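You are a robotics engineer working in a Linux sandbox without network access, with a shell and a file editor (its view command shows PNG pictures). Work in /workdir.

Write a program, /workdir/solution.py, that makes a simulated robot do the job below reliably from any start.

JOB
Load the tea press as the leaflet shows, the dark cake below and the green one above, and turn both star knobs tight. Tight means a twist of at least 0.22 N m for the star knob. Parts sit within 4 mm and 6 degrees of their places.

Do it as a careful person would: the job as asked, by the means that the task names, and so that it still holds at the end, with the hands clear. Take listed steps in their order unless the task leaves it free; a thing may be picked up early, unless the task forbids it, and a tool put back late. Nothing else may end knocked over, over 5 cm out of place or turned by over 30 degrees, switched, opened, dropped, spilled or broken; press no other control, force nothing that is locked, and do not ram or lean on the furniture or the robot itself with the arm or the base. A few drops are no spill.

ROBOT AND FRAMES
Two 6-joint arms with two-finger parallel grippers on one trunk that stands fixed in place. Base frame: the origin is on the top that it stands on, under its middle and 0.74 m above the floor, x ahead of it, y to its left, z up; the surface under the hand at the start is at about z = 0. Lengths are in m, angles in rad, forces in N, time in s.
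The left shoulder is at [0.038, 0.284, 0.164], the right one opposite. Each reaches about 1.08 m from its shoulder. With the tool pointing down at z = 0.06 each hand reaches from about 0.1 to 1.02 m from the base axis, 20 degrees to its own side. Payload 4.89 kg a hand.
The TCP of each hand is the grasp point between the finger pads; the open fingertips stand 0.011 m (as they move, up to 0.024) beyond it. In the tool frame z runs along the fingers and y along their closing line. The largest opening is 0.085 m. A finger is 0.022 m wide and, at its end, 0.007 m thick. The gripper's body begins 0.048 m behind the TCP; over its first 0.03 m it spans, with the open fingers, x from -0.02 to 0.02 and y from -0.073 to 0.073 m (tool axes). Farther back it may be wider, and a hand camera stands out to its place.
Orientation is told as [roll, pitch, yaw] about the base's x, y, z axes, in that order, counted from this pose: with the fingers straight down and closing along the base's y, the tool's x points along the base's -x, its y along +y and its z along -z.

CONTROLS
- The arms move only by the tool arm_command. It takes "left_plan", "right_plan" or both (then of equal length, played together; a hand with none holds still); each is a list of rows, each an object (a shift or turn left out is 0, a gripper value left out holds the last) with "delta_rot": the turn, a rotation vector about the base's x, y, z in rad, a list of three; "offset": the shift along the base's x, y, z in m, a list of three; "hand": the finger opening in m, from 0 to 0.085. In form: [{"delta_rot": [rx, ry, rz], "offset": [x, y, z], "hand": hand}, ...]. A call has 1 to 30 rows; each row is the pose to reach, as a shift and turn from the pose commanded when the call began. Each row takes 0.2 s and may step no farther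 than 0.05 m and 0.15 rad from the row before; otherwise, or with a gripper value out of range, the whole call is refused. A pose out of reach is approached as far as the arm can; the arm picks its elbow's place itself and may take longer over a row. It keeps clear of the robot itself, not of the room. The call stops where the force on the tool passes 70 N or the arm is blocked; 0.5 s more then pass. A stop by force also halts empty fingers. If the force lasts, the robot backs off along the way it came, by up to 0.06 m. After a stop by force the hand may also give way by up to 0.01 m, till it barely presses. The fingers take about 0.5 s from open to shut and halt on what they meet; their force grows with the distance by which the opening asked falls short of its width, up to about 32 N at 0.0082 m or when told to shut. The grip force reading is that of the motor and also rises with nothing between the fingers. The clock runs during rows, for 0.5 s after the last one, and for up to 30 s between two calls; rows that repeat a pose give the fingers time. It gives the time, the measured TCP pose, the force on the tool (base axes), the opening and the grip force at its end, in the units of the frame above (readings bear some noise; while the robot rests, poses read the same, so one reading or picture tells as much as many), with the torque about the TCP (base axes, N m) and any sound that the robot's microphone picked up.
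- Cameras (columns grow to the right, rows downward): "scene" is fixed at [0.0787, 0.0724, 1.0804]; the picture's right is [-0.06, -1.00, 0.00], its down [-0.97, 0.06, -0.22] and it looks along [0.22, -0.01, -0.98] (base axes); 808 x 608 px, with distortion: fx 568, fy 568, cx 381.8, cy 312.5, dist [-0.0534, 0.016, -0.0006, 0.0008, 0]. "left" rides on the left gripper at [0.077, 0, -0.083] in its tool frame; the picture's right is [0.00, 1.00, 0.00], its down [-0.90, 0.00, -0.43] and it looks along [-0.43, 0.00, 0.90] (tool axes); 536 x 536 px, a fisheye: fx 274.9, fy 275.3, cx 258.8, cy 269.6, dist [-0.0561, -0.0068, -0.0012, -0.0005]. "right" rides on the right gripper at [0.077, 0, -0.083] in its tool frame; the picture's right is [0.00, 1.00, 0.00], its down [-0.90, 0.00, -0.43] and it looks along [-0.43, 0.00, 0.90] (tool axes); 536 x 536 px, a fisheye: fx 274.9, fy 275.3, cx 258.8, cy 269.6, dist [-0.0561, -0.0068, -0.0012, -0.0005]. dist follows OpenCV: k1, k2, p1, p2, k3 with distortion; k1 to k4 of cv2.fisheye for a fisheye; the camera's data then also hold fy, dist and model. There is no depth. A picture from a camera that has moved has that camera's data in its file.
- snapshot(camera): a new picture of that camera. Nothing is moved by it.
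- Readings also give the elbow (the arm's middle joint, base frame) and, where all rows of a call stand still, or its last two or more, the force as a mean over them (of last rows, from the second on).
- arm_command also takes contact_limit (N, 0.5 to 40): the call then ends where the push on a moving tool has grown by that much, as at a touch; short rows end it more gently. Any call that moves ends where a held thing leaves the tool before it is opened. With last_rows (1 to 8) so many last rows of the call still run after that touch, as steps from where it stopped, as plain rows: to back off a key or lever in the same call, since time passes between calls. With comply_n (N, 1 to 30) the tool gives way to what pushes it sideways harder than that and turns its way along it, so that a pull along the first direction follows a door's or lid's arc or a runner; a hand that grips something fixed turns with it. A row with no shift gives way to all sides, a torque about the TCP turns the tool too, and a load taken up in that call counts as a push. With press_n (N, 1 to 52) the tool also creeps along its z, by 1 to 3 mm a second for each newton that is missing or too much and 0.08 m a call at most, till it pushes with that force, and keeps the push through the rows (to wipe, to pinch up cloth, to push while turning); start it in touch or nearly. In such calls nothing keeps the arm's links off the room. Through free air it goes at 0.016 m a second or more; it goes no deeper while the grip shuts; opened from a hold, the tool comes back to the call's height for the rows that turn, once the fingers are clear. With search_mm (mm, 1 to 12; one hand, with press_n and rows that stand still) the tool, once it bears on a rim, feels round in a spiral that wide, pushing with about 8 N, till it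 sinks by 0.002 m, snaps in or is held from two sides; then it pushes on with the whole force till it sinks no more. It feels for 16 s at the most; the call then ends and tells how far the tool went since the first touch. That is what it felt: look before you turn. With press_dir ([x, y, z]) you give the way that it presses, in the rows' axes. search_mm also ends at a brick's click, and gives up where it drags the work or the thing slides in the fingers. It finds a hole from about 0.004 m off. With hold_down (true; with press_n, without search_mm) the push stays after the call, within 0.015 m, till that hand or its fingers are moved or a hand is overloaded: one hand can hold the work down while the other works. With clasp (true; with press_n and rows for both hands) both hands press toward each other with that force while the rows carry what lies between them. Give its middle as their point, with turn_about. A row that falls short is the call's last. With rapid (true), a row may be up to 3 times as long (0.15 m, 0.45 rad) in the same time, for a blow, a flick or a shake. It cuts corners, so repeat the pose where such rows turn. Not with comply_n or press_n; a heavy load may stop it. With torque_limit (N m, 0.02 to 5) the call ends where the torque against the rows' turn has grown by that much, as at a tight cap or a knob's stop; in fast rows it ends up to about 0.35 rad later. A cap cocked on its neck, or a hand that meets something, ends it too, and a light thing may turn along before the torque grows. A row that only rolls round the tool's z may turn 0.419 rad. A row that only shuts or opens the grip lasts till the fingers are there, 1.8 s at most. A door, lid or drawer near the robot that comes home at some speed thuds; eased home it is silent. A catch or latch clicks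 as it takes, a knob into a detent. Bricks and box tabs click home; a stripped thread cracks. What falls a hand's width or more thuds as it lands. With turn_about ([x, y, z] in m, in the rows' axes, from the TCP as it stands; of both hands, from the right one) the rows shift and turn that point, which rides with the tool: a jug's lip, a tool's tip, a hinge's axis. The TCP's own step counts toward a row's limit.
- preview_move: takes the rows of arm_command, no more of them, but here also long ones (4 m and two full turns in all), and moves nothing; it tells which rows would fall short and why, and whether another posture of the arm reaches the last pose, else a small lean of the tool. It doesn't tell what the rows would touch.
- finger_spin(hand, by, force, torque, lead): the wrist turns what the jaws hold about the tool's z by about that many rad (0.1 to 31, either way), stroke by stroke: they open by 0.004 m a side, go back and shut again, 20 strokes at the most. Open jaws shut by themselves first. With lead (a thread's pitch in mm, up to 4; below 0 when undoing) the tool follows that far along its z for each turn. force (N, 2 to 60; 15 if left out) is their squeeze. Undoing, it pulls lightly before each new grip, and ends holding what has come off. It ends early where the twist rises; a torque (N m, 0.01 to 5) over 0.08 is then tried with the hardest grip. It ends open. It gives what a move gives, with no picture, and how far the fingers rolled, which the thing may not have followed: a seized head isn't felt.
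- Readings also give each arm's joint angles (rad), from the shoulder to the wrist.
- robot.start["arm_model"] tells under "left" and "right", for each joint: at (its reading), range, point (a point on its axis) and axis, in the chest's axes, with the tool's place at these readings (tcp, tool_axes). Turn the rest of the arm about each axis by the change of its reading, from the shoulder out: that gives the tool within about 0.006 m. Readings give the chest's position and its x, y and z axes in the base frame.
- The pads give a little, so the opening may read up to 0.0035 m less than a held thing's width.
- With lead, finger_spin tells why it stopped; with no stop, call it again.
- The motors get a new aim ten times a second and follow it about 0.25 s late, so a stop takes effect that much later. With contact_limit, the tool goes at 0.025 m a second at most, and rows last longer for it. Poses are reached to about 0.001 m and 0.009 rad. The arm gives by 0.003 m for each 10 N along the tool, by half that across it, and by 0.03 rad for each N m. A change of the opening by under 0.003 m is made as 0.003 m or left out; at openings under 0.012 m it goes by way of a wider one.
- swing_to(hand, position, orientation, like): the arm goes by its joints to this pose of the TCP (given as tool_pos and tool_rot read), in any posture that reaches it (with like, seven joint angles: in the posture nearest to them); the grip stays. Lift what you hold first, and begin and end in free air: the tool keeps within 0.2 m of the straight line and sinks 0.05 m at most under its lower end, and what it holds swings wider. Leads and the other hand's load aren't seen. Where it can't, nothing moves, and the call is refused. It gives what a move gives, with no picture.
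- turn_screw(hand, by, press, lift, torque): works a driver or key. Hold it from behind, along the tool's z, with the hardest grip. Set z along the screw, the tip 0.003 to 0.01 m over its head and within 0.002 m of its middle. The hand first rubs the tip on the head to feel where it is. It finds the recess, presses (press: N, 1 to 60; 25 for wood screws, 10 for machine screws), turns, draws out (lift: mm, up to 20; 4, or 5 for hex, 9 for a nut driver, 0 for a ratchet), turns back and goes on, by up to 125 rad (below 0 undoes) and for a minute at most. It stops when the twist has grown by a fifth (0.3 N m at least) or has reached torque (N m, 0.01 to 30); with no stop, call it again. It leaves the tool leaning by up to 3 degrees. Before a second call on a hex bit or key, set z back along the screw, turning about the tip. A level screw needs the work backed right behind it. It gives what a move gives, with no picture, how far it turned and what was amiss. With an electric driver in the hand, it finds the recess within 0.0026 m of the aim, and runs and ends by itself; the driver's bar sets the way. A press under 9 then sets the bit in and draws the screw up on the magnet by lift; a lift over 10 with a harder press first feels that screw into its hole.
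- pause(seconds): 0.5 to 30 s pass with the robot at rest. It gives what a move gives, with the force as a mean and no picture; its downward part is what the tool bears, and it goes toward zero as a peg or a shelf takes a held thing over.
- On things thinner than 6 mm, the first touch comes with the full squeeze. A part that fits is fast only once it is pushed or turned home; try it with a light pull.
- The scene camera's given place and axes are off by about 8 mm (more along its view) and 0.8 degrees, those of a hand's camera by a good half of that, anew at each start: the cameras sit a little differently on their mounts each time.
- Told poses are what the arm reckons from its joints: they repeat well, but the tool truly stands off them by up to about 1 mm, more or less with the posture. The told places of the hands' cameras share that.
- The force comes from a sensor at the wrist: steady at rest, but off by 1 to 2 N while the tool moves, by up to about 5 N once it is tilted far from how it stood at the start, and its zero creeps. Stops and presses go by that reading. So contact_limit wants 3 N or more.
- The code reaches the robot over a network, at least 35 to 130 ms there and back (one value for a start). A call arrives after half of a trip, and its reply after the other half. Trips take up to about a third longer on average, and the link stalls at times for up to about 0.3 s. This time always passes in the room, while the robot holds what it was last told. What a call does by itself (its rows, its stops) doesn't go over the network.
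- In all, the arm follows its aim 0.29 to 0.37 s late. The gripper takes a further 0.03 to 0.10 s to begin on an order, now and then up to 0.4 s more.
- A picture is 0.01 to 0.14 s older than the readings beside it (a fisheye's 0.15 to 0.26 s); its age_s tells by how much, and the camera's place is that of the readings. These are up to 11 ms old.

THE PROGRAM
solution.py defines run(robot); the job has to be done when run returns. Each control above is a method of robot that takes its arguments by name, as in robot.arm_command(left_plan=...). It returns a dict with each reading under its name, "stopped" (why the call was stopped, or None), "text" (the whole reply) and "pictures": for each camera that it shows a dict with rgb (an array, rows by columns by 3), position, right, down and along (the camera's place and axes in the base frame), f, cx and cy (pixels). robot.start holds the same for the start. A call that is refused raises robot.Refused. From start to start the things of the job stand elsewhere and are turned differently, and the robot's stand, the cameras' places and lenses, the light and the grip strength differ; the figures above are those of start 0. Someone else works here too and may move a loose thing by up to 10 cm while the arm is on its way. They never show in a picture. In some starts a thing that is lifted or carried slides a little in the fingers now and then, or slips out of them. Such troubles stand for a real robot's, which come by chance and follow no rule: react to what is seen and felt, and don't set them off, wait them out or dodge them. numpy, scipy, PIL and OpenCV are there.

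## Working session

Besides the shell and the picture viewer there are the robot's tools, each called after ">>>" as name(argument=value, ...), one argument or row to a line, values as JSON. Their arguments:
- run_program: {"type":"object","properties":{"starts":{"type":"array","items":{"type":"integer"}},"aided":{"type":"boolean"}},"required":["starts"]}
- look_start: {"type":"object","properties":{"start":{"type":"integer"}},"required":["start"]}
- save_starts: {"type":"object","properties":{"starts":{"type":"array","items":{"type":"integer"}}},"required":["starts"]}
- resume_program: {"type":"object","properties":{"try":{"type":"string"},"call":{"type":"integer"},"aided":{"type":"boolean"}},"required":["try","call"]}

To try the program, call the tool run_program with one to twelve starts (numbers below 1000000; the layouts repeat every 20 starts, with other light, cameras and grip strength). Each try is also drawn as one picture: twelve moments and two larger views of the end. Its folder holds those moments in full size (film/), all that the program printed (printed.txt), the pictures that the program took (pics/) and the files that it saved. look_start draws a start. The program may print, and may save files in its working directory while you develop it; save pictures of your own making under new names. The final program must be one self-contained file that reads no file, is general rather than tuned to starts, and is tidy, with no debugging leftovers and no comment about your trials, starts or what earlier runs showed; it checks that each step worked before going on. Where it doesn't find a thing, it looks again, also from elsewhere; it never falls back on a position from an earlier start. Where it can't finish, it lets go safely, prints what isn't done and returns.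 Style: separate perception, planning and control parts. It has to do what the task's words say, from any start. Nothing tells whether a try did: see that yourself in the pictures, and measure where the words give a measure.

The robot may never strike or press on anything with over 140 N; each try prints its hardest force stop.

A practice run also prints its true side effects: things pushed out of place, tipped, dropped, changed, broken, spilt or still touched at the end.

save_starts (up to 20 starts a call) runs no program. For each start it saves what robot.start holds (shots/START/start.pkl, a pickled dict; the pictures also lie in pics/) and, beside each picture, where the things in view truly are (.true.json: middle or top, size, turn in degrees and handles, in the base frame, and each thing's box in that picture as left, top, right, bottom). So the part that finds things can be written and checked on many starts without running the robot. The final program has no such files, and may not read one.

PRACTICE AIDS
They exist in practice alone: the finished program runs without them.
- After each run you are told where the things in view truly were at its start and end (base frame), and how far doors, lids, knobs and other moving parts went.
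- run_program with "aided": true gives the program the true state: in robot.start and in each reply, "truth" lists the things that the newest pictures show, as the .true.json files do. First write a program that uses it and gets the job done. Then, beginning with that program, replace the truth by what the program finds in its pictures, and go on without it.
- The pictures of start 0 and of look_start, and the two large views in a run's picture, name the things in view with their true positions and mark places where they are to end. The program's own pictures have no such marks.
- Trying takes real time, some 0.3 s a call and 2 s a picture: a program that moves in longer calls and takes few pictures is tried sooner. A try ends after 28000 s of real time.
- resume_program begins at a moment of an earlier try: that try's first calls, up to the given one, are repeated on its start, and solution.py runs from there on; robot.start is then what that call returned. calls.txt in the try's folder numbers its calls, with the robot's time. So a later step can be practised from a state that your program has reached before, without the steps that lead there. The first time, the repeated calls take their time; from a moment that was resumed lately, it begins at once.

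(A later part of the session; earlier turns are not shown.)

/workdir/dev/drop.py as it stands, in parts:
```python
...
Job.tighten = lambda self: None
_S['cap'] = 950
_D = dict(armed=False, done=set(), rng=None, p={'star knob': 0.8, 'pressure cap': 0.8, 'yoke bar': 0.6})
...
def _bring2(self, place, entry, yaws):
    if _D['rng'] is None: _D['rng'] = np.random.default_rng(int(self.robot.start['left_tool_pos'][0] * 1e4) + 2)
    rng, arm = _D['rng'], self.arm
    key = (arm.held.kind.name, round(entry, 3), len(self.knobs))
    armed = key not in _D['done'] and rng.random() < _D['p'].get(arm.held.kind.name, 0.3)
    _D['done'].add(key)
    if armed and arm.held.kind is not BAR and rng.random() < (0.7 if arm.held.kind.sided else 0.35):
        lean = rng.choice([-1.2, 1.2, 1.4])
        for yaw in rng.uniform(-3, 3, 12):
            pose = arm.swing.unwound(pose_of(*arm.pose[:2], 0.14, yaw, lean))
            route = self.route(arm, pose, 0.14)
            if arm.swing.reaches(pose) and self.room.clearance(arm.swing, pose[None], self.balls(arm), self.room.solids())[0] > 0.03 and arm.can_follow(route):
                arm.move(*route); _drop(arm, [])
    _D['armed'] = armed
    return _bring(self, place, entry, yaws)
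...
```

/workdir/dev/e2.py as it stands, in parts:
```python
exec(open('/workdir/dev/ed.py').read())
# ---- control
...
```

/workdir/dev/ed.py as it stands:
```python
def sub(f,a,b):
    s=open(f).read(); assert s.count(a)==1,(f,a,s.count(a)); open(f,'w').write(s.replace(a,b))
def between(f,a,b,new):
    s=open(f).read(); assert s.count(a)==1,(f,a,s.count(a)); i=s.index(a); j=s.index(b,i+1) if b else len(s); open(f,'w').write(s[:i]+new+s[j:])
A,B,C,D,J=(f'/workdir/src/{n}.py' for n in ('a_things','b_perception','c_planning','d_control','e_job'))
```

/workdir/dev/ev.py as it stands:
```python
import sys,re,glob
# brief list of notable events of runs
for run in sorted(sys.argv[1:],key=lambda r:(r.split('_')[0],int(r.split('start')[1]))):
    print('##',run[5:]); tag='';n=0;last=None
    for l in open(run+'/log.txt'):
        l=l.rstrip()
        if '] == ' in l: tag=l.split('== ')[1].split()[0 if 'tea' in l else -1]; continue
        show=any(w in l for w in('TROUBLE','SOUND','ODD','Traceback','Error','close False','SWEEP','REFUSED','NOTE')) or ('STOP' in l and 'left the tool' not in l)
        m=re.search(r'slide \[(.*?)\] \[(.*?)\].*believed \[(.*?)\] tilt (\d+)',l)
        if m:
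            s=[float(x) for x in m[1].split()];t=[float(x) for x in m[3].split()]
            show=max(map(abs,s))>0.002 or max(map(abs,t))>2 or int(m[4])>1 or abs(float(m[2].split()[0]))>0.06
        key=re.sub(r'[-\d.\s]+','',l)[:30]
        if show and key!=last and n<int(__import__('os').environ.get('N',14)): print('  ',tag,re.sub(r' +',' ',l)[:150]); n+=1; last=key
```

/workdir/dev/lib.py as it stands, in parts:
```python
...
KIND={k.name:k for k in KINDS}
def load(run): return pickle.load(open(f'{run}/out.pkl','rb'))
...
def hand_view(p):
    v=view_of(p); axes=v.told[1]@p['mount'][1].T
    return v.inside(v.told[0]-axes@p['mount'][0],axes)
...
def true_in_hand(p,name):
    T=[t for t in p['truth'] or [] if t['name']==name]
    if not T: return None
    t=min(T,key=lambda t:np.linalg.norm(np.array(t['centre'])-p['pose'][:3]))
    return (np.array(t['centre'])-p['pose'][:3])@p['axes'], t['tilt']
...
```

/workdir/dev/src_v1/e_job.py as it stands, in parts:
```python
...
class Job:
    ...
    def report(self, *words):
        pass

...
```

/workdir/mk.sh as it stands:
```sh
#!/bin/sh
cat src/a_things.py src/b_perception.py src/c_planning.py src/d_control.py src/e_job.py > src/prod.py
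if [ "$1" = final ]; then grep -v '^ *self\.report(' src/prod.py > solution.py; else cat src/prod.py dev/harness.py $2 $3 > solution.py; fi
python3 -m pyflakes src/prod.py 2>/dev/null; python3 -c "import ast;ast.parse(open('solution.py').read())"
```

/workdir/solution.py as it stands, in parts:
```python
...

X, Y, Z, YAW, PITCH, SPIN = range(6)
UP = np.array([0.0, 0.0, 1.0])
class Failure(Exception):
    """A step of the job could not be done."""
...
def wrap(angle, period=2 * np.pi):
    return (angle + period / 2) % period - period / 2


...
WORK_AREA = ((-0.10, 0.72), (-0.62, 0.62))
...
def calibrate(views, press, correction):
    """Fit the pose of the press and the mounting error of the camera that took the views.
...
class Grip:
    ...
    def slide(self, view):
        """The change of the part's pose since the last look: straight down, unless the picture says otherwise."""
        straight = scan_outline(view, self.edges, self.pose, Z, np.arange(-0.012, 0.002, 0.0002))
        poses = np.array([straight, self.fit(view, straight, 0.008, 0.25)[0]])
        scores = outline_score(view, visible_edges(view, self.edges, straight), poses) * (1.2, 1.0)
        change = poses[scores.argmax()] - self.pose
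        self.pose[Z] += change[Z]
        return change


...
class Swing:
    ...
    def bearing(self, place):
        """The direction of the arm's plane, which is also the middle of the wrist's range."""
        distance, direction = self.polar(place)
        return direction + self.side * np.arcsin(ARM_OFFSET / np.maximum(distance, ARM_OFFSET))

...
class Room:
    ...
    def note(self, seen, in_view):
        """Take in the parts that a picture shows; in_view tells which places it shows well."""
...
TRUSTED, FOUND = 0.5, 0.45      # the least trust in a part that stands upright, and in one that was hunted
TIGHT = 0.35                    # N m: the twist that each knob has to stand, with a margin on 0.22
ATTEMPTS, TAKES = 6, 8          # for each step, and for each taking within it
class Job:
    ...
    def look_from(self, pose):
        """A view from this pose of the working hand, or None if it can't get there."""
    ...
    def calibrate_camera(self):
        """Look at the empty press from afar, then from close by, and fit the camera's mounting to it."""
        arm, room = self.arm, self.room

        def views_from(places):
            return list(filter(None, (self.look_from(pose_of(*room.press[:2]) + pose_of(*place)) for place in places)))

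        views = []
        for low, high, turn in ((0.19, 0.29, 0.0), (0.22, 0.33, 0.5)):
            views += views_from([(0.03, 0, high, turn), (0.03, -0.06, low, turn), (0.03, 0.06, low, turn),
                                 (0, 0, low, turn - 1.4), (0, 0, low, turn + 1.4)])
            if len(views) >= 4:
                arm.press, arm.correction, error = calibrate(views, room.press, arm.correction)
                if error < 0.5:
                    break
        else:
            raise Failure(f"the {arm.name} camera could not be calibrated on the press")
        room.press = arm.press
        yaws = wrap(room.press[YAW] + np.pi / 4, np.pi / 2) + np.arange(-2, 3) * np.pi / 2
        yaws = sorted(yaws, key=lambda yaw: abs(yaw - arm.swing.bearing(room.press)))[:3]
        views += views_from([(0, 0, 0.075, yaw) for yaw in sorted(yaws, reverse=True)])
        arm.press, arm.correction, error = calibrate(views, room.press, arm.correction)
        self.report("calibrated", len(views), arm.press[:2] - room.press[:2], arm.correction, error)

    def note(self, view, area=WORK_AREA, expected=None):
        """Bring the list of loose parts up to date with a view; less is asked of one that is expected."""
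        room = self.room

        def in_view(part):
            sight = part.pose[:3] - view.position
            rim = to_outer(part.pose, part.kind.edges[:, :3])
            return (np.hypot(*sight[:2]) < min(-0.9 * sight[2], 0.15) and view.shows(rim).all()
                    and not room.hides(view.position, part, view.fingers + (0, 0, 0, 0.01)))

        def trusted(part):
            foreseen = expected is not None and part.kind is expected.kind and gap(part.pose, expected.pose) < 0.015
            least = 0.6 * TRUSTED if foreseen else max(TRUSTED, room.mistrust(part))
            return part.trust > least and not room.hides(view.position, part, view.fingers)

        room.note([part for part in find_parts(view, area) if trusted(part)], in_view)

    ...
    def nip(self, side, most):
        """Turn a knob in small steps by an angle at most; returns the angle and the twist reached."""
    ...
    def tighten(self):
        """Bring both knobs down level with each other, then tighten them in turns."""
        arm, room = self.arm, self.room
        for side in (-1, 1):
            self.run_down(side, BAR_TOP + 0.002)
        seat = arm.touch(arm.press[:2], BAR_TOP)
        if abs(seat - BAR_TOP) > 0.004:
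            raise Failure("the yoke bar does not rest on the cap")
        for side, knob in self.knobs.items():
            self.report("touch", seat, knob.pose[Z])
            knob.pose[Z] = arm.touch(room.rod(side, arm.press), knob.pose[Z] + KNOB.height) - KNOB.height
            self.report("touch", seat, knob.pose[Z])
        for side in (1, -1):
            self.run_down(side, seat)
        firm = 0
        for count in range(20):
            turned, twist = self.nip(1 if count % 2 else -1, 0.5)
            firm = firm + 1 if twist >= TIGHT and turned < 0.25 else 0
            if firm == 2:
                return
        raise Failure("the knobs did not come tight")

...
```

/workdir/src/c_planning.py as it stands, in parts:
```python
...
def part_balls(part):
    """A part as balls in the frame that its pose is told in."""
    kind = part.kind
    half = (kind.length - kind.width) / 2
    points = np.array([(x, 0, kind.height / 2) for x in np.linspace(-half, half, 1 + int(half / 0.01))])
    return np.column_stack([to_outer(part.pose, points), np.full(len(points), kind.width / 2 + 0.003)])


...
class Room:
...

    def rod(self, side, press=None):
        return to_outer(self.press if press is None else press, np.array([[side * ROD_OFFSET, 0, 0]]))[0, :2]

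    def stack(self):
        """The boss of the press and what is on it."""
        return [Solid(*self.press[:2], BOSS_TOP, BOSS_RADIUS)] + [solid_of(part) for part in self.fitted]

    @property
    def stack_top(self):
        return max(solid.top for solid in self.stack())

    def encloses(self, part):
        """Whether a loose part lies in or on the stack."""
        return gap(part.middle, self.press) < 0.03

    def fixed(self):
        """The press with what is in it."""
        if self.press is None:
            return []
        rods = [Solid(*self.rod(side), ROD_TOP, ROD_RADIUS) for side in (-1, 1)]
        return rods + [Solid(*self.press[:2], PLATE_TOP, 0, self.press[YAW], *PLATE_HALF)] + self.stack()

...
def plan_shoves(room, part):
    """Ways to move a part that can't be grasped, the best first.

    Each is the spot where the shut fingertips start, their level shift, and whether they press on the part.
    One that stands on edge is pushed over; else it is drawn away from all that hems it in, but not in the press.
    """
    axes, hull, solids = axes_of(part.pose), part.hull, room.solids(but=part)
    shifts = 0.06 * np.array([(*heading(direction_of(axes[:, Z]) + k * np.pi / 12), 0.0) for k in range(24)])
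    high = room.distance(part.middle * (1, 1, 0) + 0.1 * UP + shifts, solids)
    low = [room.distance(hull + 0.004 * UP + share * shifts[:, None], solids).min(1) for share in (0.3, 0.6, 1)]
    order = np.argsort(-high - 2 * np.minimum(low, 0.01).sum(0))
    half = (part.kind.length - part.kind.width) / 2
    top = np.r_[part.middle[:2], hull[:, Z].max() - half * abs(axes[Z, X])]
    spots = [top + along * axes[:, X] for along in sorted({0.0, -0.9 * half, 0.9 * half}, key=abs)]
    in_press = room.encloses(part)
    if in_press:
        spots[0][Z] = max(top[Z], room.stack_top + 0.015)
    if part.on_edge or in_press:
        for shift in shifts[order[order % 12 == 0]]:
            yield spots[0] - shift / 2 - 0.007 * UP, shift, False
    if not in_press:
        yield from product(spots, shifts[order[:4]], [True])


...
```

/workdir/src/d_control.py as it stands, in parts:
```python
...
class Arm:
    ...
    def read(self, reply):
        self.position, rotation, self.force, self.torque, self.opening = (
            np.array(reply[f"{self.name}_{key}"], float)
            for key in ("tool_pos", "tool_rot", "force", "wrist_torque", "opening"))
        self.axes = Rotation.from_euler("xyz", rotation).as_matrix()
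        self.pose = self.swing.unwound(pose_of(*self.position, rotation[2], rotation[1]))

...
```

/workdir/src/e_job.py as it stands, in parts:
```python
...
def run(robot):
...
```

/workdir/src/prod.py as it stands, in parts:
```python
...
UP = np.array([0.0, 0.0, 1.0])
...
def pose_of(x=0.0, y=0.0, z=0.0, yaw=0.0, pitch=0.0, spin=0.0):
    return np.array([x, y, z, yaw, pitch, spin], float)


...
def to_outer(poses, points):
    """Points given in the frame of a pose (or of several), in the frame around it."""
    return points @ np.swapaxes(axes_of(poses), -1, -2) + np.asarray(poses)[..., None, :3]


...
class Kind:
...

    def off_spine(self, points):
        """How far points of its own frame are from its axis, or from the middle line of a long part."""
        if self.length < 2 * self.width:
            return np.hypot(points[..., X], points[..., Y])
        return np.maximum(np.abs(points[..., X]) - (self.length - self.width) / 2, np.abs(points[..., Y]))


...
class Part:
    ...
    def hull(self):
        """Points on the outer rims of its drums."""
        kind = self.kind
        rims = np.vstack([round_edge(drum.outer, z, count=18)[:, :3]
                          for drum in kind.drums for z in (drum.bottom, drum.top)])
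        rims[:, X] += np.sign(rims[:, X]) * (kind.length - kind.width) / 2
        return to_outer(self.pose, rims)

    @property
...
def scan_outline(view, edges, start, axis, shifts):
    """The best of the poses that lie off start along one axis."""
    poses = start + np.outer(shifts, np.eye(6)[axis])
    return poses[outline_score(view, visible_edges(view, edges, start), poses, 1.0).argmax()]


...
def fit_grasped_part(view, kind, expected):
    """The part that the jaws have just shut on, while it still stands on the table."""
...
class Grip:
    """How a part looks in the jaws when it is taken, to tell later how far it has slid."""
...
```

```bash
cd /workdir && cat > /tmp/e3.py <<'E'
exec(open('/workdir/dev/ed.py').read())
sub(C,'''        for shift in shifts[order[order % 12 == 0]]:
            yield spots[0] - shift / 2 - 0.007 * UP, shift, False
''','''        shift = shifts[order[order % 12 == 0][0]]
        yield spots[0] - shift / 2 - 0.007 * UP, shift, False
''')
sub(A,'''        rims[:, X] += np.sign(rims[:, X]) * (kind.length - kind.width) / 2
        return to_outer(self.pose, rims)
''','''        return to_outer(self.pose, np.vstack(rims + kind.spine[:, None]))
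''')
sub(A,'''    def off_spine(self, points):''','''    @property
    def spine(self):
        """Points along the middle line of a long part's foot; for any other, the middle of its foot."""
        half = (self.length - self.width) / 2 * (self.length > 2 * self.width)
        return np.outer(np.linspace(-half, half, 1 + int(half / 0.01)), (1, 0, 0))

    def off_spine(self, points):''')
sub(C,'''    half = (kind.length - kind.width) / 2
    points = np.array([(x, 0, kind.height / 2) for x in np.linspace(-half, half, 1 + int(half / 0.01))])
''','''    points = kind.spine + kind.height / 2 * UP
''')
sub(C,"    half = (part.kind.length - part.kind.width) / 2\n    top =","    half = part.kind.spine[-1, X]\n    top =")
sub('/workdir/dev/drop.py',"rng.random() < (0.7 if arm.held.kind.sided else 0.35)","rng.random() < (0.0 if arm.held.kind.sided else 0.35)")
sub('/workdir/dev/drop.py',"_S['cap'] = 950","_S['cap'] = 1100")
E
python3 /tmp/e3.py && ./mk.sh dev dev/drop.py && python3 dev/t23.py | head -16 | cut -c1-90
```

```text
025_start102 [0.397 0.088 0.045] [26.318 75.532  5.054] 0.8975528336978199
   [0.371 0.074 0.067] [0.054 0.027] False 0 None 0.6
   [0.397 0.088 0.074] [0.054 0.027] True 93 (np.float64(4.028047605337741), 1, array([0.4
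   [0.397 0.088 0.074] [0.059 0.012] True 93 (np.float64(4.028047605337741), 1, array([0.4
   [0.397 0.088 0.074] [ 0.06  -0.004] True 93 (np.float64(4.028047605337741), 1, array([0
   [0.397 0.088 0.074] [0.045 0.04 ] True 92 (np.float64(4.028047605337741), 1, array([0.4
025_start106 [0.38  0.008 0.035] [-101.556   89.995   90.22 ] 0.7400827017863117
   [0.386 0.037 0.044] [-0.012 -0.059] False 0 None 0.7
   [0.38  0.008 0.051] [ 0.054 -0.027] True 7 (np.float64(7.681211672625654), 1, array([ 0
   [0.38  0.008 0.051] [ 0.059 -0.012] True 6 (np.float64(7.681211672625654), 1, array([ 0
   [0.38  0.008 0.051] [ 0.033 -0.05 ] True 7 (np.float64(7.681211672625654), 1, array([ 0
   [0.38  0.008 0.051] [ 0.045 -0.04 ] True 7 (np.float64(7.681211672625654), 1, array([ 0
   [ 0.444 -0.005  0.052] [ 0.054 -0.027] True 135 (np.float64(1.9142201865748447), -1, ar
   [ 0.444 -0.005  0.052] [ 0.059 -0.012] True 135 (np.float64(1.9142201865748447), -1, ar
   [ 0.444 -0.005  0.052] [ 0.033 -0.05 ] True 138 (np.float64(1.9142201865748447), -1, ar
   [ 0.444 -0.005  0.052] [ 0.045 -0.04 ] True 136 (np.float64(1.9142201865748447), -1, ar
```

>>> run_program(
  starts=[100,102,112,121,123,125,127,129,131,133,135,137],
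  aided=true,
)

```text
start 100: the program ran to its end; ended at 1101 s after 615 calls; force stops 0; side effects: none; picture: runs/032_start100/film.png
truly, at the start (base frame, m): mould ring middle [0.432, 0.061, 0.015], turned -159.0 degrees; dark tea cake middle [0.286, 0.331, 0.009], turned 177.0 degrees; plunger middle [0.426, 0.32, 0.012], turned -98.0 degrees; mould ring middle [0.283, -0.139, 0.015], turned 74.0 degrees; green tea cake middle [0.38, -0.145, 0.009], turned 70.0 degrees; plunger middle [0.17, -0.243, 0.012], turned 97.0 degrees; pressure cap middle [0.181, 0.211, 0.011], turned -104.0 degrees; yoke bar middle [0.18, 0.057, 0.009], turned -87.0 degrees; star knob middle [0.334, -0.355, 0.012], turned 138.0 degrees; star knob middle [0.09, 0.037, 0.012], turned 130.0 degrees; leaflet middle [0.613, 0.154, 0.133], turned -83.0 degrees
truly, at the end (base frame, m): mould ring middle [0.316, 0.05, 0.031], turned -112.0 degrees; plunger middle [0.316, 0.049, 0.053], turned -99.0 degrees; mould ring middle [0.315, 0.049, 0.072], turned 88.0 degrees; plunger middle [0.314, 0.049, 0.094], turned 102.0 degrees; pressure cap middle [0.314, 0.05, 0.111], turned -14.0 degrees; yoke bar middle [0.315, 0.05, 0.131], turned -89.0 degrees; star knob middle [0.315, -0.015, 0.159], turned 50.0 degrees; star knob middle [0.303, 0.005, 0.036], turned -76.0 degrees
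2
    v = _look(self)
  File "solution.py", line 1323, in look
    picture = self.robot.snapshot(camera=self.name)["pictures"][self.name]
              ~~~~~~~~~~~~~~~~~~~^^^^^^^^^^^^^^^^^^
  File "solution.py", line 2044, in call
    if _S['clock'] > _S.get('cap', 1500): raise RuntimeError('time cap')
                                          ^^^^^^^^^^^^^^^^^^^^^^^^^^^^^^
RuntimeError: time cap

start 102: the program ran to its end; ended at 888 s after 515 calls; force stops 0; side effects: none; picture: runs/032_start102/film.png
truly, at the start (base frame, m): mould ring middle [0.327, 0.232, 0.015], turned 33.0 degrees; dark tea cake middle [0.305, 0.374, 0.009], turned 39.0 degrees; plunger middle [0.343, 0.468, 0.012], turned -19.0 degrees; mould ring middle [0.476, 0.158, 0.015], turned -125.0 degrees; green tea cake middle [0.294, -0.161, 0.009], turned -54.0 degrees; plunger middle [0.402, -0.155, 0.012], turned 111.0 degrees; pressure cap middle [0.109, 0.236, 0.011], turned -6.0 degrees; yoke bar middle [0.113, 0.029, 0.009], turned -77.0 degrees; star knob middle [0.263, -0.376, 0.012], turned -105.0 degrees; star knob middle [0.474, 0.023, 0.012], turned -2.0 degrees; leaflet middle [0.654, 0.097, 0.133], turned -86.0 degrees
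truly, at the end (base frame, m): mould ring middle [0.364, 0.051, 0.072], turned 18.0 degrees; plunger middle [0.364, 0.052, 0.094], turned 97.0 degrees; mould ring middle [0.364, 0.05, 0.031], turned -155.0 degrees; pressure cap middle [0.363, 0.053, 0.111], turned -6.0 degrees; yoke bar middle [0.366, 0.05, 0.131], turned -90.0 degrees; star knob middle [0.365, -0.015, 0.159], turned -122.0 degrees; star knob middle [0.365, 0.115, 0.159], turned 162.0 degrees; leaflet middle [0.654, 0.097, 0.133], turned -86.0 degrees

start 112: the program ran to its end; ended at 754 s after 458 calls; force stops 0; side effects: none; picture: runs/032_start112/film.png
truly, at the start (base frame, m): mould ring middle [0.42, 0.13, 0.015], turned 168.0 degrees; dark tea cake middle [0.408, 0.345, 0.009], turned -46.0 degrees; plunger middle [0.098, 0.111, 0.012], turned -23.0 degrees; mould ring middle [0.248, -0.361, 0.015], turned 123.0 degrees; green tea cake middle [0.438, 0.03, 0.009], turned -102.0 degrees; plunger middle [0.344, -0.303, 0.012], turned 84.0 degrees; pressure cap middle [0.282, 0.221, 0.011], turned -51.0 degrees; yoke bar middle [0.15, -0.058, 0.009], turned 127.0 degrees; star knob middle [0.354, -0.211, 0.012], turned 48.0 degrees; star knob middle [0.442, -0.409, 0.012], turned -169.0 degrees; leaflet middle [0.633, -0.109, 0.133], turned -83.0 degrees
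truly, at the end (base frame, m): mould ring middle [0.315, -0.001, 0.031], turned 146.0 degrees; plunger middle [0.316, -0.002, 0.053], turned -14.0 degrees; mould ring middle [0.315, -0.002, 0.072], turned 152.0 degrees; plunger middle [0.315, -0.003, 0.094], turned 146.0 degrees; pressure cap middle [0.315, -0.002, 0.111], turned -83.0 degrees; yoke bar middle [0.315, 0.001, 0.131], turned 90.0 degrees; star knob middle [0.315, -0.065, 0.159], turned 22.0 degrees; star knob middle [0.315, 0.065, 0.159], turned -32.0 degrees; leaflet middle [0.633, -0.109, 0.133], turned -83.0 degrees

start 121: the program ran to its end; ended at 854 s after 497 calls; force stops 0; side effects: none; picture: runs/032_start121/film.png
truly, at the start (base frame, m): mould ring middle [0.432, 0.21, 0.015], turned -99.0 degrees; dark tea cake middle [0.034, 0.179, 0.009], turned 121.0 degrees; plunger middle [0.347, 0.306, 0.012], turned 87.0 degrees; mould ring middle [0.215, -0.249, 0.015], turned 14.0 degrees; green tea cake middle [0.458, -0.092, 0.009], turned -128.0 degrees; plunger middle [0.433, 0.045, 0.012], turned 131.0 degrees; pressure cap middle [0.25, 0.35, 0.011], turned 157.0 degrees; yoke bar middle [0.166, 0.149, 0.009], turned -78.0 degrees; star knob middle [0.259, -0.123, 0.012], turned 36.0 degrees; star knob middle [0.333, -0.081, 0.012], turned -89.0 degrees; leaflet middle [0.649, 0.007, 0.133], turned -89.0 degrees
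truly, at the end (base frame, m): mould ring middle [0.315, 0.099, 0.072], turned -89.0 degrees; plunger middle [0.315, 0.1, 0.053], turned 129.0 degrees; mould ring middle [0.316, 0.1, 0.031], turned -1.0 degrees; plunger middle [0.315, 0.1, 0.094], turned 131.0 degrees; pressure cap middle [0.315, 0.101, 0.111], turned 153.0 degrees; yoke bar middle [0.315, 0.101, 0.131], turned -90.0 degrees; star knob middle [0.315, 0.165, 0.159], turned -15.0 degrees; star knob middle [0.315, 0.035, 0.159], turned -91.0 degrees; leaflet middle [0.649, 0.007, 0.133], turned -89.0 degrees

start 123: the program ran to its end; ended at 1108 s after 603 calls; force stops 0; side effects: press knob on the floor; picture: runs/032_start123/film.png
truly, at the start (base frame, m): mould ring middle [0.256, 0.08, 0.015], turned -53.0 degrees; dark tea cake middle [0.041, -0.1, 0.009], turned -99.0 degrees; plunger middle [0.343, 0.194, 0.012], turned -140.0 degrees; mould ring middle [0.064, -0.193, 0.015], turned -87.0 degrees; green tea cake middle [0.152, -0.174, 0.009], turned -149.0 degrees; plunger middle [0.274, -0.124, 0.012], turned 150.0 degrees; pressure cap middle [0.176, 0.197, 0.011], turned 15.0 degrees; yoke bar middle [0.028, 0.149, 0.009], turned 59.0 degrees; star knob middle [0.333, -0.365, 0.012], turned -170.0 degrees; star knob middle [0.241, -0.336, 0.012], turned -125.0 degrees; leaflet middle [0.457, -0.091, 0.133], turned -95.0 degrees
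truly, at the end (base frame, m): mould ring middle [0.166, 0.001, 0.031], turned -98.0 degrees; plunger middle [0.165, 0.001, 0.094], turned 135.0 degrees; mould ring middle [0.165, 0.001, 0.072], turned -92.0 degrees; plunger middle [0.166, 0.0, 0.053], turned -180.0 degrees; pressure cap middle [0.165, 0.0, 0.111], turned 20.0 degrees; yoke bar middle [0.165, 0.0, 0.131], turned 91.0 degrees; star knob middle [0.165, -0.065, 0.159], turned 62.0 degrees
2
    v = _look(self)
  File "solution.py", line 1323, in look
    picture = self.robot.snapshot(camera=self.name)["pictures"][self.name]
              ~~~~~~~~~~~~~~~~~~~^^^^^^^^^^^^^^^^^^
  File "solution.py", line 2044, in call
    if _S['clock'] > _S.get('cap', 1500): raise RuntimeError('time cap')
                                          ^^^^^^^^^^^^^^^^^^^^^^^^^^^^^^
RuntimeError: time cap

start 125: the program ran to its end; ended at 936 s after 569 calls; force stops 0; side effects: none; picture: runs/032_start125/film.png
truly, at the start (base frame, m): mould ring middle [0.199, 0.231, 0.015], turned 38.0 degrees; dark tea cake middle [0.397, 0.399, 0.009], turned -82.0 degrees; plunger middle [0.069, 0.166, 0.012], turned 94.0 degrees; mould ring middle [0.362, -0.127, 0.015], turned 74.0 degrees; green tea cake middle [0.422, -0.03, 0.009], turned 85.0 degrees; plunger middle [0.156, -0.053, 0.012], turned -4.0 degrees; pressure cap middle [0.27, 0.439, 0.011], turned 28.0 degrees; yoke bar middle [0.415, 0.253, 0.009], turned 131.0 degrees; star knob middle [0.171, 0.039, 0.012], turned 29.0 degrees; star knob middle [0.443, -0.301, 0.012], turned -157.0 degrees; leaflet middle [0.602, 0.053, 0.133], turned -90.0 degrees
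truly, at the end (base frame, m): mould ring middle [0.314, 0.1, 0.031], turned 53.0 degrees; plunger middle [0.315, 0.101, 0.094], turned 98.0 degrees; mould ring middle [0.314, 0.101, 0.072], turned 76.0 degrees; plunger middle [0.315, 0.101, 0.053], turned 19.0 degrees; pressure cap middle [0.315, 0.1, 0.111], turned 45.0 degrees; yoke bar middle [0.314, 0.1, 0.131], turned 90.0 degrees; star knob middle [0.315, 0.035, 0.16], turned 179.0 degrees; star knob middle [0.315, 0.165, 0.159], turned -106.0 degrees; leaflet middle [0.603, 0.053, 0.133], turned -90.0 degrees

start 127: the program ran to its end; ended at 699 s after 464 calls; force stops 0; side effects: none; picture: runs/032_start127/film.png
truly, at the start (base frame, m): mould ring middle [0.151, 0.082, 0.015], turned 161.0 degrees; dark tea cake middle [0.507, 0.269, 0.009], turned -31.0 degrees; plunger middle [0.358, 0.148, 0.012], turned -29.0 degrees; mould ring middle [0.405, -0.445, 0.015], turned -154.0 degrees; green tea cake middle [0.24, -0.215, 0.009], turned -127.0 degrees; plunger middle [0.501, -0.05, 0.012], turned 172.0 degrees; pressure cap middle [0.184, 0.273, 0.011], turned -21.0 degrees; yoke bar middle [0.234, -0.07, 0.009], turned -99.0 degrees; star knob middle [0.515, 0.027, 0.012], turned -62.0 degrees; star knob middle [0.323, -0.279, 0.012], turned -84.0 degrees; leaflet middle [0.71, 0.062, 0.133], turned -89.0 degrees
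truly, at the end (base frame, m): mould ring middle [0.364, -0.049, 0.031], turned 146.0 degrees; plunger middle [0.366, -0.049, 0.094], turned 56.0 degrees; mould ring middle [0.366, -0.049, 0.072], turned -170.0 degrees; green tea cake middle [0.366, -0.049, 0.073], turned -127.0 degrees; plunger middle [0.365, -0.049, 0.053], turned -106.0 degrees; pressure cap middle [0.365, -0.048, 0.111], turned -31.0 degrees; yoke bar middle [0.365, -0.05, 0.131], turned -90.0 degrees; star knob middle [0.365, -0.115, 0.159], turned 155.0 degrees; star knob middle [0.365, 0.015, 0.159], turned -131.0 degrees; leaflet middle [0.71, 0.062, 0.133], turned -89.0 degrees

start 129: the program ran to its end; ended at 766 s after 468 calls; force stops 0; side effects: none; picture: runs/032_start129/film.png
truly, at the start (base frame, m): mould ring middle [0.328, 0.218, 0.015], turned -5.0 degrees; dark tea cake middle [0.375, 0.459, 0.009], turned 106.0 degrees; plunger middle [0.133, 0.146, 0.012], turned 172.0 degrees; mould ring middle [0.5, -0.052, 0.015], turned -34.0 degrees; green tea cake middle [0.338, -0.293, 0.009], turned 66.0 degrees; plunger middle [0.375, -0.177, 0.012], turned 173.0 degrees; pressure cap middle [0.229, 0.327, 0.011], turned -139.0 degrees; yoke bar middle [0.245, -0.073, 0.009], turned 81.0 degrees; star knob middle [0.404, 0.193, 0.012], turned -13.0 degrees; star knob middle [0.497, -0.206, 0.012], turned 8.0 degrees; leaflet middle [0.678, 0.062, 0.133], turned -97.0 degrees
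truly, at the end (base frame, m): mould ring middle [0.363, 0.048, 0.072], turned -4.0 degrees; plunger middle [0.363, 0.049, 0.094], turned 170.0 degrees; mould ring middle [0.364, 0.05, 0.031], turned -20.0 degrees; plunger middle [0.364, 0.049, 0.053], turned 171.0 degrees; pressure cap middle [0.363, 0.05, 0.111], turned -169.0 degrees; yoke bar middle [0.365, 0.051, 0.131], turned 90.0 degrees; star knob middle [0.365, -0.015, 0.159], turned -165.0 degrees; star knob middle [0.365, 0.115, 0.159], turned -64.0 degrees; leaflet middle [0.678, 0.062, 0.133], turned -97.0 degrees

start 131: the program ran to its end; ended at 688 s after 418 calls; force stops 0; side effects: none; picture: runs/032_start131/film.png
truly, at the start (base frame, m): mould ring middle [0.513, -0.078, 0.015], turned -1.0 degrees; dark tea cake middle [0.378, 0.274, 0.009], turned 52.0 degrees; plunger middle [0.391, 0.143, 0.012], turned 10.0 degrees; mould ring middle [0.479, -0.417, 0.015], turned 70.0 degrees; green tea cake middle [0.225, -0.362, 0.009], turned 55.0 degrees; plunger middle [0.209, -0.073, 0.012], turned 59.0 degrees; pressure cap middle [0.506, 0.299, 0.011], turned -43.0 degrees; yoke bar middle [0.247, 0.144, 0.009], turned -114.0 degrees; star knob middle [0.26, -0.176, 0.012], turned -118.0 degrees; star knob middle [0.395, -0.256, 0.012], turned 4.0 degrees; leaflet middle [0.707, -0.07, 0.133], turned -89.0 degrees
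truly, at the end (base frame, m): mould ring middle [0.365, -0.05, 0.031], turned -3.0 degrees; plunger middle [0.365, -0.049, 0.094], turned -19.0 degrees; mould ring middle [0.365, -0.05, 0.072], turned 41.0 degrees; plunger middle [0.365, -0.051, 0.053], turned 58.0 degrees; pressure cap middle [0.365, -0.05, 0.111], turned 2.0 degrees; yoke bar middle [0.365, -0.049, 0.131], turned -90.0 degrees; star knob middle [0.365, -0.115, 0.159], turned -7.0 degrees; star knob middle [0.365, 0.015, 0.159], turned -58.0 degrees; leaflet middle [0.707, -0.07, 0.133], turned -89.0 degrees

start 133: the program ran to its end; ended at 803 s after 459 calls; force stops 0; side effects: none; picture: runs/032_start133/film.png
truly, at the start (base frame, m): mould ring middle [0.356, 0.005, 0.015], turned -143.0 degrees; dark tea cake middle [0.28, 0.362, 0.009], turned 145.0 degrees; plunger middle [0.285, 0.271, 0.012], turned 52.0 degrees; mould ring middle [0.286, -0.116, 0.015], turned -30.0 degrees; green tea cake middle [0.387, -0.245, 0.009], turned 154.0 degrees; plunger middle [0.232, -0.351, 0.012], turned -147.0 degrees; pressure cap middle [0.184, 0.374, 0.011], turned -22.0 degrees; yoke bar middle [0.115, -0.113, 0.009], turned -90.0 degrees; star knob middle [0.11, 0.039, 0.012], turned 61.0 degrees; star knob middle [0.194, -0.209, 0.012], turned -106.0 degrees; leaflet middle [0.553, -0.033, 0.133], turned -96.0 degrees
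truly, at the end (base frame, m): mould ring middle [0.266, 0.051, 0.031], turned 172.0 degrees; plunger middle [0.266, 0.052, 0.053], turned 36.0 degrees; mould ring middle [0.265, 0.052, 0.072], turned -50.0 degrees; plunger middle [0.264, 0.051, 0.094], turned -152.0 degrees; pressure cap middle [0.264, 0.052, 0.111], turned -72.0 degrees; yoke bar middle [0.265, 0.05, 0.131], turned -90.0 degrees; star knob middle [0.265, -0.015, 0.159], turned -36.0 degrees; star knob middle [0.265, 0.115, 0.159], turned -175.0 degrees; leaflet middle [0.553, -0.033, 0.133], turned -96.0 degrees

start 135: the program ran to its end; ended at 1100 s after 691 calls; force stops 0; side effects: none; picture: runs/032_start135/film.png
truly, at the start (base frame, m): mould ring middle [0.125, 0.121, 0.015], turned -19.0 degrees; dark tea cake middle [0.099, 0.034, 0.009], turned 101.0 degrees; plunger middle [0.376, -0.115, 0.012], turned 6.0 degrees; mould ring middle [0.22, -0.314, 0.015], turned -106.0 degrees; green tea cake middle [0.317, -0.264, 0.009], turned 56.0 degrees; plunger middle [0.285, -0.153, 0.012], turned 61.0 degrees; pressure cap middle [0.512, 0.277, 0.011], turned -72.0 degrees; yoke bar middle [0.392, 0.093, 0.009], turned 119.0 degrees; star knob middle [0.148, -0.077, 0.012], turned -158.0 degrees; star knob middle [0.319, -0.441, 0.012], turned -86.0 degrees; leaflet middle [0.587, -0.093, 0.133], turned -86.0 degrees
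truly, at the end (base frame, m): mould ring middle [0.264, -0.001, 0.031], turned -49.0 degrees; mould ring middle [0.265, -0.001, 0.072], turned 148.0 degrees; plunger middle [0.265, -0.001, 0.053], turned 32.0 degrees; pressure cap middle [0.265, -0.002, 0.111], turned -30.0 degrees; yoke bar middle [0.265, -0.001, 0.131], turned 90.0 degrees; star knob middle [0.265, -0.065, 0.159], turned 16.0 degrees; star knob middle [0.608, 0.364, 0.012], turned -152.0 degrees
2
    v = _look(self)
  File "solution.py", line 1323, in look
    picture = self.robot.snapshot(camera=self.name)["pictures"][self.name]
              ~~~~~~~~~~~~~~~~~~~^^^^^^^^^^^^^^^^^^
  File "solution.py", line 2044, in call
    if _S['clock'] > _S.get('cap', 1500): raise RuntimeError('time cap')
                                          ^^^^^^^^^^^^^^^^^^^^^^^^^^^^^^
RuntimeError: time cap

start 137: the program ran to its end; ended at 1108 s after 616 calls; force stops 0; side effects: press knob on the floor; picture: runs/032_start137/film.png
truly, at the start (base frame, m): mould ring middle [0.325, 0.265, 0.015], turned 13.0 degrees; dark tea cake middle [0.412, 0.361, 0.009], turned 143.0 degrees; plunger middle [0.174, 0.178, 0.012], turned -137.0 degrees; mould ring middle [0.274, -0.255, 0.015], turned 121.0 degrees; green tea cake middle [0.464, -0.282, 0.009], turned -36.0 degrees; plunger middle [0.458, -0.094, 0.012], turned -6.0 degrees; pressure cap middle [0.202, 0.039, 0.011], turned 157.0 degrees; yoke bar middle [0.464, 0.059, 0.009], turned -104.0 degrees; star knob middle [0.279, -0.053, 0.012], turned 41.0 degrees; star knob middle [0.455, -0.184, 0.012], turned 99.0 degrees; leaflet middle [0.66, 0.165, 0.133], turned -103.0 degrees
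truly, at the end (base frame, m): mould ring middle [0.365, 0.051, 0.031], turned -2.0 degrees; plunger middle [0.364, 0.051, 0.094], turned -136.0 degrees; mould ring middle [0.365, 0.051, 0.072], turned 151.0 degrees; plunger middle [0.364, 0.051, 0.053], turned -52.0 degrees; pressure cap middle [0.364, 0.052, 0.111], turned 158.0 degrees; yoke bar middle [0.364, 0.051, 0.131], turned -90.0 degrees; star knob middle [0.365, -0.015, 0.159], turned -14.0 degrees
an_follow
    return "fall short" not in self.robot.preview_move(**{f"{self.name}_plan": rows})["text"]
                               ~~~~~~~~~~~~~~~~~~~~~~~^^^^^^^^^^^^^^^^^^^^^^^^^^^^^^^
  File "solution.py", line 2044, in call
    if _S['clock'] > _S.get('cap', 1500): raise RuntimeError('time cap')
                                          ^^^^^^^^^^^^^^^^^^^^^^^^^^^^^^
RuntimeError: time cap
```

```bash
cd /workdir; for d in runs/032_*; do echo "${d#runs/032_} drops $(grep -c 'NOTE DROP' $d/log.txt) stops $(grep STOP $d/log.txt | grep -vc 'left the tool')"; done | tr '\n' ';'; echo; for s in 100 123 135 137; do N=200 python3 dev/ev.py runs/032_start$s | grep "##\|^   knob" | grep -v "SOUND\|NOTE HUNT\|slipped" | cut -c8-135 | tail -16; done; grep -h "DROP star" runs/032_*/log.txt | cut -d' ' -f7- | tr '\n' ';' | sed 's/ lean[^;]*;//g'
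```

```text
start100 drops 3 stops 0;start102 drops 5 stops 0;start112 drops 5 stops 0;start121 drops 5 stops 0;start123 drops 5 stops 0;start125 drops 6 stops 1;start127 drops 7 stops 0;start129 drops 3 stops 0;start131 drops 4 stops 0;start133 drops 3 stops 0;start135 drops 7 stops 0;start137 drops 2 stops 0;
 [431 698] NOTE examined [0.159 0.067 0.018] tilt 0 t0.99 [([0.16, 0.067, 0.012], 0)]
 [442 720] NOTE DROP star knob at [-0.039 0.029 0.215] lean -0.004
 [456 734] NOTE examined None [([0.334, -0.355, 0.012], 0), ([0.303, 0.005, 0.036], 90)]
 [469 767] slide [ 0. 0. -0.0114] [0. 0.] | true-believed [ 0.5 -0.8 -11.5] tilt 2
 [476 779] SWEEP right
 [496 818] SWEEP left
 [525 873] NOTE examined None [([0.315, -0.015, 0.159], 0), ([0.303, 0.005, 0.036], 90)]
 [541 924] NOTE examined None [([0.315, -0.015, 0.159], 0), ([0.303, 0.005, 0.036], 90)]
 [541 924] SWEEP right
 [562 976] SWEEP left
 [591 1031] NOTE examined None [([0.315, -0.015, 0.159], 0), ([0.303, 0.005, 0.036], 90)]
 [604 1073] NOTE examined None [([0.315, -0.015, 0.159], 0), ([0.303, 0.005, 0.036], 90)]
 [613 1090] NOTE examined None [([0.315, -0.015, 0.159], 0), ([0.303, 0.005, 0.036], 90)]
 [616 1101] Traceback (most recent call last):
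  if _S['clock'] > _S.get('cap', 1500): raise RuntimeError('time cap')
 RuntimeError: time cap
 [471 828] NOTE examined [0.284 0.159 0.017] tilt 0 t0.92 [([0.284, 0.158, 0.012], 0)]
 [480 844] NOTE DROP star knob at [ 0.065 -0. 0.199] lean -0.002
 [494 860] NOTE examined None [([0.165, -0.065, 0.159], 0), ([-0.533, 0.317, -0.719], 90)]
 [494 860] SWEEP right
 [508 899] SWEEP left
 [531 939] NOTE examined None [([0.165, -0.065, 0.159], 0), ([-0.533, 0.317, -0.719], 90)]
 [541 966] NOTE examined None [([0.165, -0.065, 0.159], 0), ([-0.533, 0.317, -0.719], 90)]
 [550 987] NOTE examined None [([0.165, -0.065, 0.159], 0), ([-0.533, 0.317, -0.719], 90)]
 [559 1006] NOTE examined None [([0.165, -0.065, 0.159], 0), ([-0.533, 0.317, -0.719], 90)]
 [559 1006] TROUBLE no star knob was found [0.2844 0.2593 0.2147 0.119 0.002 0. ]
 [563 1019] SWEEP left
 [577 1047] SWEEP right
 [601 1096] NOTE examined None [([0.165, -0.065, 0.159], 0), ([-0.533, 0.317, -0.719], 90)]
 [604 1108] Traceback (most recent call last):
  if _S['clock'] > _S.get('cap', 1500): raise RuntimeError('time cap')
 RuntimeError: time cap
 [512 801] NOTE examined [ 0.068 -0.191 0.006] tilt 180 t0.98 [([0.067, -0.19, 0.012], 180)]
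 [520 822] close True [ 0.0679 -0.1905 0.0065] 0.98 lean -0.7 0.0403 NOTE odd
 [525 831] NOTE aside left [ 0.1 -0.2403 0.0198] [0.001 0.826]
 [534 843] NOTE examined [ 0.1 -0.239 0.019] tilt 92 t0.63 [([0.105, -0.239, 0.021], 90)]
 [543 864] close True [ 0.1001 -0.239 0.0189] 0.63 lean 0.8 0.0397 NOTE odd
 [548 873] NOTE aside left [ 0.1086 -0.2399 0.0172] [-3.1472 -0.691 ]
 [557 885] NOTE examined [ 0.111 -0.241 0.018] tilt 0 t0.95 [([0.11, -0.241, 0.012], 0)]
 [606 956] NOTE aside right [ 0.4366 -0.3969 0.0177] [-0.782 0.29 ]
 [615 967] NOTE examined [ 0.436 -0.396 0.017] tilt 0 t0.97 [([0.436, -0.396, 0.012], 0)]
 [626 987] NOTE DROP star knob at [ 0.024 -0.047 0.215] lean -0.003
 [640 1002] NOTE examined None [([0.265, -0.065, 0.159], 0), ([0.608, 0.364, 0.012], 180)]
 [640 1002] SWEEP right
 [660 1050] SWEEP left
 [692 1100] Traceback (most recent call last):
  if _S['clock'] > _S.get('cap', 1500): raise RuntimeError('time cap')
 RuntimeError: time cap
 [472 772] SWEEP left
 [501 826] NOTE examined None [([-3.703, 0.915, -0.719], 90), ([0.365, -0.015, 0.159], 0)]
 [510 846] NOTE examined None [([-3.703, 0.915, -0.719], 90), ([0.365, -0.015, 0.159], 0)]
 [522 881] NOTE examined None [([-3.703, 0.915, -0.719], 90), ([0.365, -0.015, 0.159], 0)]
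 [531 907] NOTE examined None [([-3.703, 0.915, -0.719], 90), ([0.365, -0.015, 0.159], 0)]
 [531 907] TROUBLE no star knob was found [ 0.1504 0.2597 0.2148 3.9112 -0.002 0. ]
 [535 920] SWEEP right
 [555 958] SWEEP left
 [584 1007] NOTE examined None [([-3.703, 0.915, -0.719], 90), ([0.365, -0.015, 0.159], 0)]
 [593 1032] NOTE examined None [([-3.703, 0.915, -0.719], 90), ([0.365, -0.015, 0.159], 0)]
 [606 1073] NOTE examined None [([-3.703, 0.915, -0.719], 90), ([0.365, -0.015, 0.159], 0)]
 [615 1098] NOTE examined None [([-3.703, 0.915, -0.719], 90), ([0.365, -0.015, 0.159], 0)]
 [615 1098] TROUBLE no star knob was found [ 0.1553 0.2653 0.2153 3.9112 -0.002 0. ]
 [617 1108] Traceback (most recent call last):
  if _S['clock'] > _S.get('cap', 1500): raise RuntimeError('time cap')
 RuntimeError: time cap
at [-0.039  0.029  0.215]at [-0.109  0.     0.215]at [ 0.022 -0.048  0.2  ]at [-0.09   0.008  0.215]at [-0.034 -0.081  0.157]at [-0.077 -0.004  0.216]at [ 0.004 -0.005  0.215]at [-0.092 -0.028  0.215]at [ 0.065 -0.     0.199]at [-0.066  0.011  0.215]at [ 0.016 -0.028  0.214]at [-0.065  0.     0.198]at [ 0.007 -0.009  0.215]at [ 0.012 -0.021  0.215]at [-0.078  0.017  0.215]at [-0.049 -0.024  0.245]at [-0.002  0.064  0.186]at [ 0.04  -0.002  0.215]at [-0.068  0.008  0.215]at [ 0.024 -0.047  0.215]at [-0.087  0.055  0.185]at [0.012 0.061 0.2  ]
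```

```bash
cd /workdir && cat > dev/t24.py <<'E'
exec(open('/workdir/dev/lib.py').read())
import multiprocessing as mp
cv2.setNumThreads(1)
def one(run):
    P=load(run)['pics']; out=[]; grip=None
    for p in P:
        if p['who'][0]=='sight_in_hand': last=p; grip=None
        elif p['who'][0]=='check_grip' and p['held']:
            k=KIND[p['held'][0]]
            if grip is not None: continue
            v=hand_view(last); seen=fit_grasped_part(v,k,p['held'][1]+pose_of(spin=0)); grip=Grip(v,seen)
            w=hand_view(p)
            a=scan_outline(w,grip.edges,grip.pose,Z,np.arange(-0.012,0.002,0.0002))[Z]-grip.pose[Z]
            b=scan_outline(w,grip.edges,grip.pose,Z,np.arange(k.tip-k.height,0.002,0.0002))[Z]-grip.pose[Z]
            t=true_in_hand(p,k.name)
            out.append((run[5:],p['n'],k.name,round(a*1e3,1),round(b*1e3,1),t and round((t[0][Z]-p['held'][1][Z]-k.height/2)*1e3,1)))
    return out
R=sum(mp.Pool(2).map(one,[r for g in sys.argv[1:] for r in sorted(glob.glob(g)) if glob.glob(r+'/out.pkl')]),[])
print(len(R)); print([r for r in R if abs(r[3]-r[4])>0.5]); print([(r[2][-5:],)+tuple(map(float,r[4:])) for r in R if r[5] is not None and (abs(r[4])>2 or abs(r[5])>2)])
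E
time python3 dev/t24.py 'runs/024_*' 'runs/025_*' 'runs/032_*'
```

```text
285
[]
[(' ring', -5.4, -0.9), (' cake', -3.6, 0.6), (' ring', -2.2, -0.6), ('e cap', -2.6, -0.3), (' ring', 0.6, 5.7), (' cake', -3.2, -0.0), (' ring', -3.8, -0.3), ('e bar', -3.4, -0.1), (' cake', 0.0, -65.5), (' cake', -4.0, 0.1), ('e bar', -4.6, -0.1), (' knob', -12.2, -0.1), (' ring', -0.0, -27.3), (' cake', 0.0, -65.6), ('unger', -0.5, -65.4), ('e bar', -3.8, -0.3), ('unger', -2.5, -0.7)]
real	0m18.741s
user	0m31.352s
sys	0m1.761s
```

```bash
cd /workdir && cat > /tmp/e4.py <<'E'
exec(open('/workdir/dev/ed.py').read())
sub(B,'''        straight = scan_outline(view, self.edges, self.pose, Z, np.arange(-0.012, 0.002, 0.0002))
''','''        shifts = np.arange(min(self.kind.tip - self.kind.height, -0.012), 0.002, 0.0002)
        straight = scan_outline(view, self.edges, self.pose, Z, shifts)
''')
sub(J,'''        firm = 0
        for count in range(20):
            turned, twist = self.nip(1 if count % 2 else -1, 0.5)
            firm = firm + 1 if twist >= TIGHT and turned < 0.25 else 0
            if firm == 2:
                return
''','''        firm = []
        for side in (-1, 1) * 10:
            turned, twist = self.nip(side, 0.5)
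            firm = firm + [twist] if twist >= TIGHT and turned < 0.25 else []
            if len(firm) == 2:
                print(f"The press is loaded; its knobs stand twists of {firm[0]:.2f} and {firm[1]:.2f} N m.")
                return
''')
E
python3 /tmp/e4.py && ./mk.sh final && awk 'length>120{print FILENAME": "FNR": "length}' solution.py; python3 - <<'E'
import re,ast
s=open('/workdir/solution.py').read(); t=ast.parse(s)
names=set()
for n in ast.walk(t):
    if isinstance(n,(ast.FunctionDef,ast.ClassDef)): names.add(n.name)
    elif isinstance(n,ast.Name) and isinstance(n.ctx,ast.Store): names.add(n.id)
    elif isinstance(n,ast.alias): names.add(n.asname or n.name)
    elif isinstance(n,ast.Attribute) and isinstance(n.ctx,ast.Store): names.add(n.attr)
print([n for n in names if len(re.findall(r'\b'+re.escape(n)+r'\b',s))<2])
# unused locals / args
for f in ast.walk(t):
    if isinstance(f,ast.FunctionDef):
        st={n.id for n in ast.walk(f) if isinstance(n,ast.Name) and isinstance(n.ctx,ast.Store)}|{a.arg for a in f.args.args}
        ld={n.id for n in ast.walk(f) if isinstance(n,ast.Name) and isinstance(n.ctx,ast.Load)}
        u=st-ld-{'_','self'}
        if u: print(f.name,u)
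print(len(s.splitlines()), 'report' in s, 'truth' in s, 'open(' in s)
E
```

```text
['SPIN']
2014 False False False
```

```bash
cd /workdir && grep -h calibrated runs/02[1-5]_*/log.txt runs/032_*/log.txt | awk '{print $NF, $4}' | sort -n | awk '{a[NR]=$0; c[$2]++}END{print NR, a[1], "|", a[int(NR/2)], "|", a[NR-1], "|", a[NR]; for(k in c) print k, c[k]}'; grep -h "seated" runs/024_*/log.txt runs/032_*/log.txt | sed 's/.*\] \([0-9.]*\) .*/\1/' | awk '$1>0.3 && $1<0.8' | sort -n | tr '\n' ' '
```

```text
128 0.199 8 | 0.2034 8 | 0.2978 8 | 0.298 8
8 128
0.6387 0.7035 0.7497 0.7624 0.7684 0.7826 0.7909 0.7932 0.7994 
```

```bash
cd /workdir && cat > /tmp/e5.py <<'E'
exec(open('/workdir/dev/ed.py').read())
sub(A,"X, Y, Z, YAW, PITCH, SPIN = range(6)","X, Y, Z, YAW, PITCH = range(5)")
between(J,'''        def views_from(places):''','''    def note(self, view, area=WORK_AREA''','''        views = []

        def fits_with(places):
            views.extend(filter(None, (self.look_from(pose_of(*room.press[:2]) + pose_of(*place)) for place in places)))
            if len(views) < 4:
                return False
            arm.press, arm.correction, error = calibrate(views, room.press, arm.correction)
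            self.report("calibrated", len(views), arm.press[:2] - room.press[:2], arm.correction, error)
            return error < MOST_MISFIT

        for low, high, turn in ((0.19, 0.29, 0.0), (0.22, 0.33, 0.5)):
            if fits_with([(0.03, 0, high, turn), (0.03, -0.06, low, turn), (0.03, 0.06, low, turn),
                          (0, 0, low, turn - 1.4), (0, 0, low, turn + 1.4)]):
                room.press = arm.press
                yaws = wrap(room.press[YAW] + np.pi / 4, np.pi / 2) + np.arange(-2, 3) * np.pi / 2
                yaws = sorted(yaws, key=lambda yaw: abs(yaw - arm.swing.bearing(room.press)))[:3]
                if fits_with([(0, 0, 0.075, yaw) for yaw in sorted(yaws, reverse=True)]):
                    return
        raise Failure(f"the {arm.name} camera could not be calibrated on the press")

''')
sub(J,'''        arm, room = self.arm, self.room

        views = []

        def fits_with''','''        arm, room, views = self.arm, self.room, []

        def fits_with''')
sub(J,'''TIGHT = 0.35 ''','''MOST_MISFIT = 0.5               # pixels, of a calibrated camera
TIGHT = 0.35 ''')
E
python3 /tmp/e5.py && ./mk.sh final && awk 'length>120{print FILENAME": "FNR": "length}' solution.py; sed -n '/^TRUSTED/,/^class Job/p;/def calibrate_camera/,/def note(self, view/p' solution.py; cp solution.py dev/final_v1.py; cp -r src dev/src_v4; md5sum solution.py
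```

```text
TRUSTED, FOUND = 0.5, 0.45      # the least trust in a part that stands upright, and in one that was hunted
MOST_MISFIT = 0.5               # pixels, of a calibrated camera
TIGHT = 0.35                    # N m: the twist that each knob has to stand, with a margin on 0.22
ATTEMPTS, TAKES = 6, 8          # for each step, and for each taking within it


class Job:
    def calibrate_camera(self):
        """Look at the empty press from afar, then from close by, and fit the camera's mounting to it."""
        arm, room, views = self.arm, self.room, []

        def fits_with(places):
            views.extend(filter(None, (self.look_from(pose_of(*room.press[:2]) + pose_of(*place)) for place in places)))
            if len(views) < 4:
                return False
            arm.press, arm.correction, error = calibrate(views, room.press, arm.correction)
            return error < MOST_MISFIT

        for low, high, turn in ((0.19, 0.29, 0.0), (0.22, 0.33, 0.5)):
            if fits_with([(0.03, 0, high, turn), (0.03, -0.06, low, turn), (0.03, 0.06, low, turn),
                          (0, 0, low, turn - 1.4), (0, 0, low, turn + 1.4)]):
                room.press = arm.press
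                yaws = wrap(room.press[YAW] + np.pi / 4, np.pi / 2) + np.arange(-2, 3) * np.pi / 2
                yaws = sorted(yaws, key=lambda yaw: abs(yaw - arm.swing.bearing(room.press)))[:3]
                if fits_with([(0, 0, 0.075, yaw) for yaw in sorted(yaws, reverse=True)]):
                    return
        raise Failure(f"the {arm.name} camera could not be calibrated on the press")

    def note(self, view, area=WORK_AREA, expected=None):
54470a6a7ddd99343af0b3889635c590  solution.py
```

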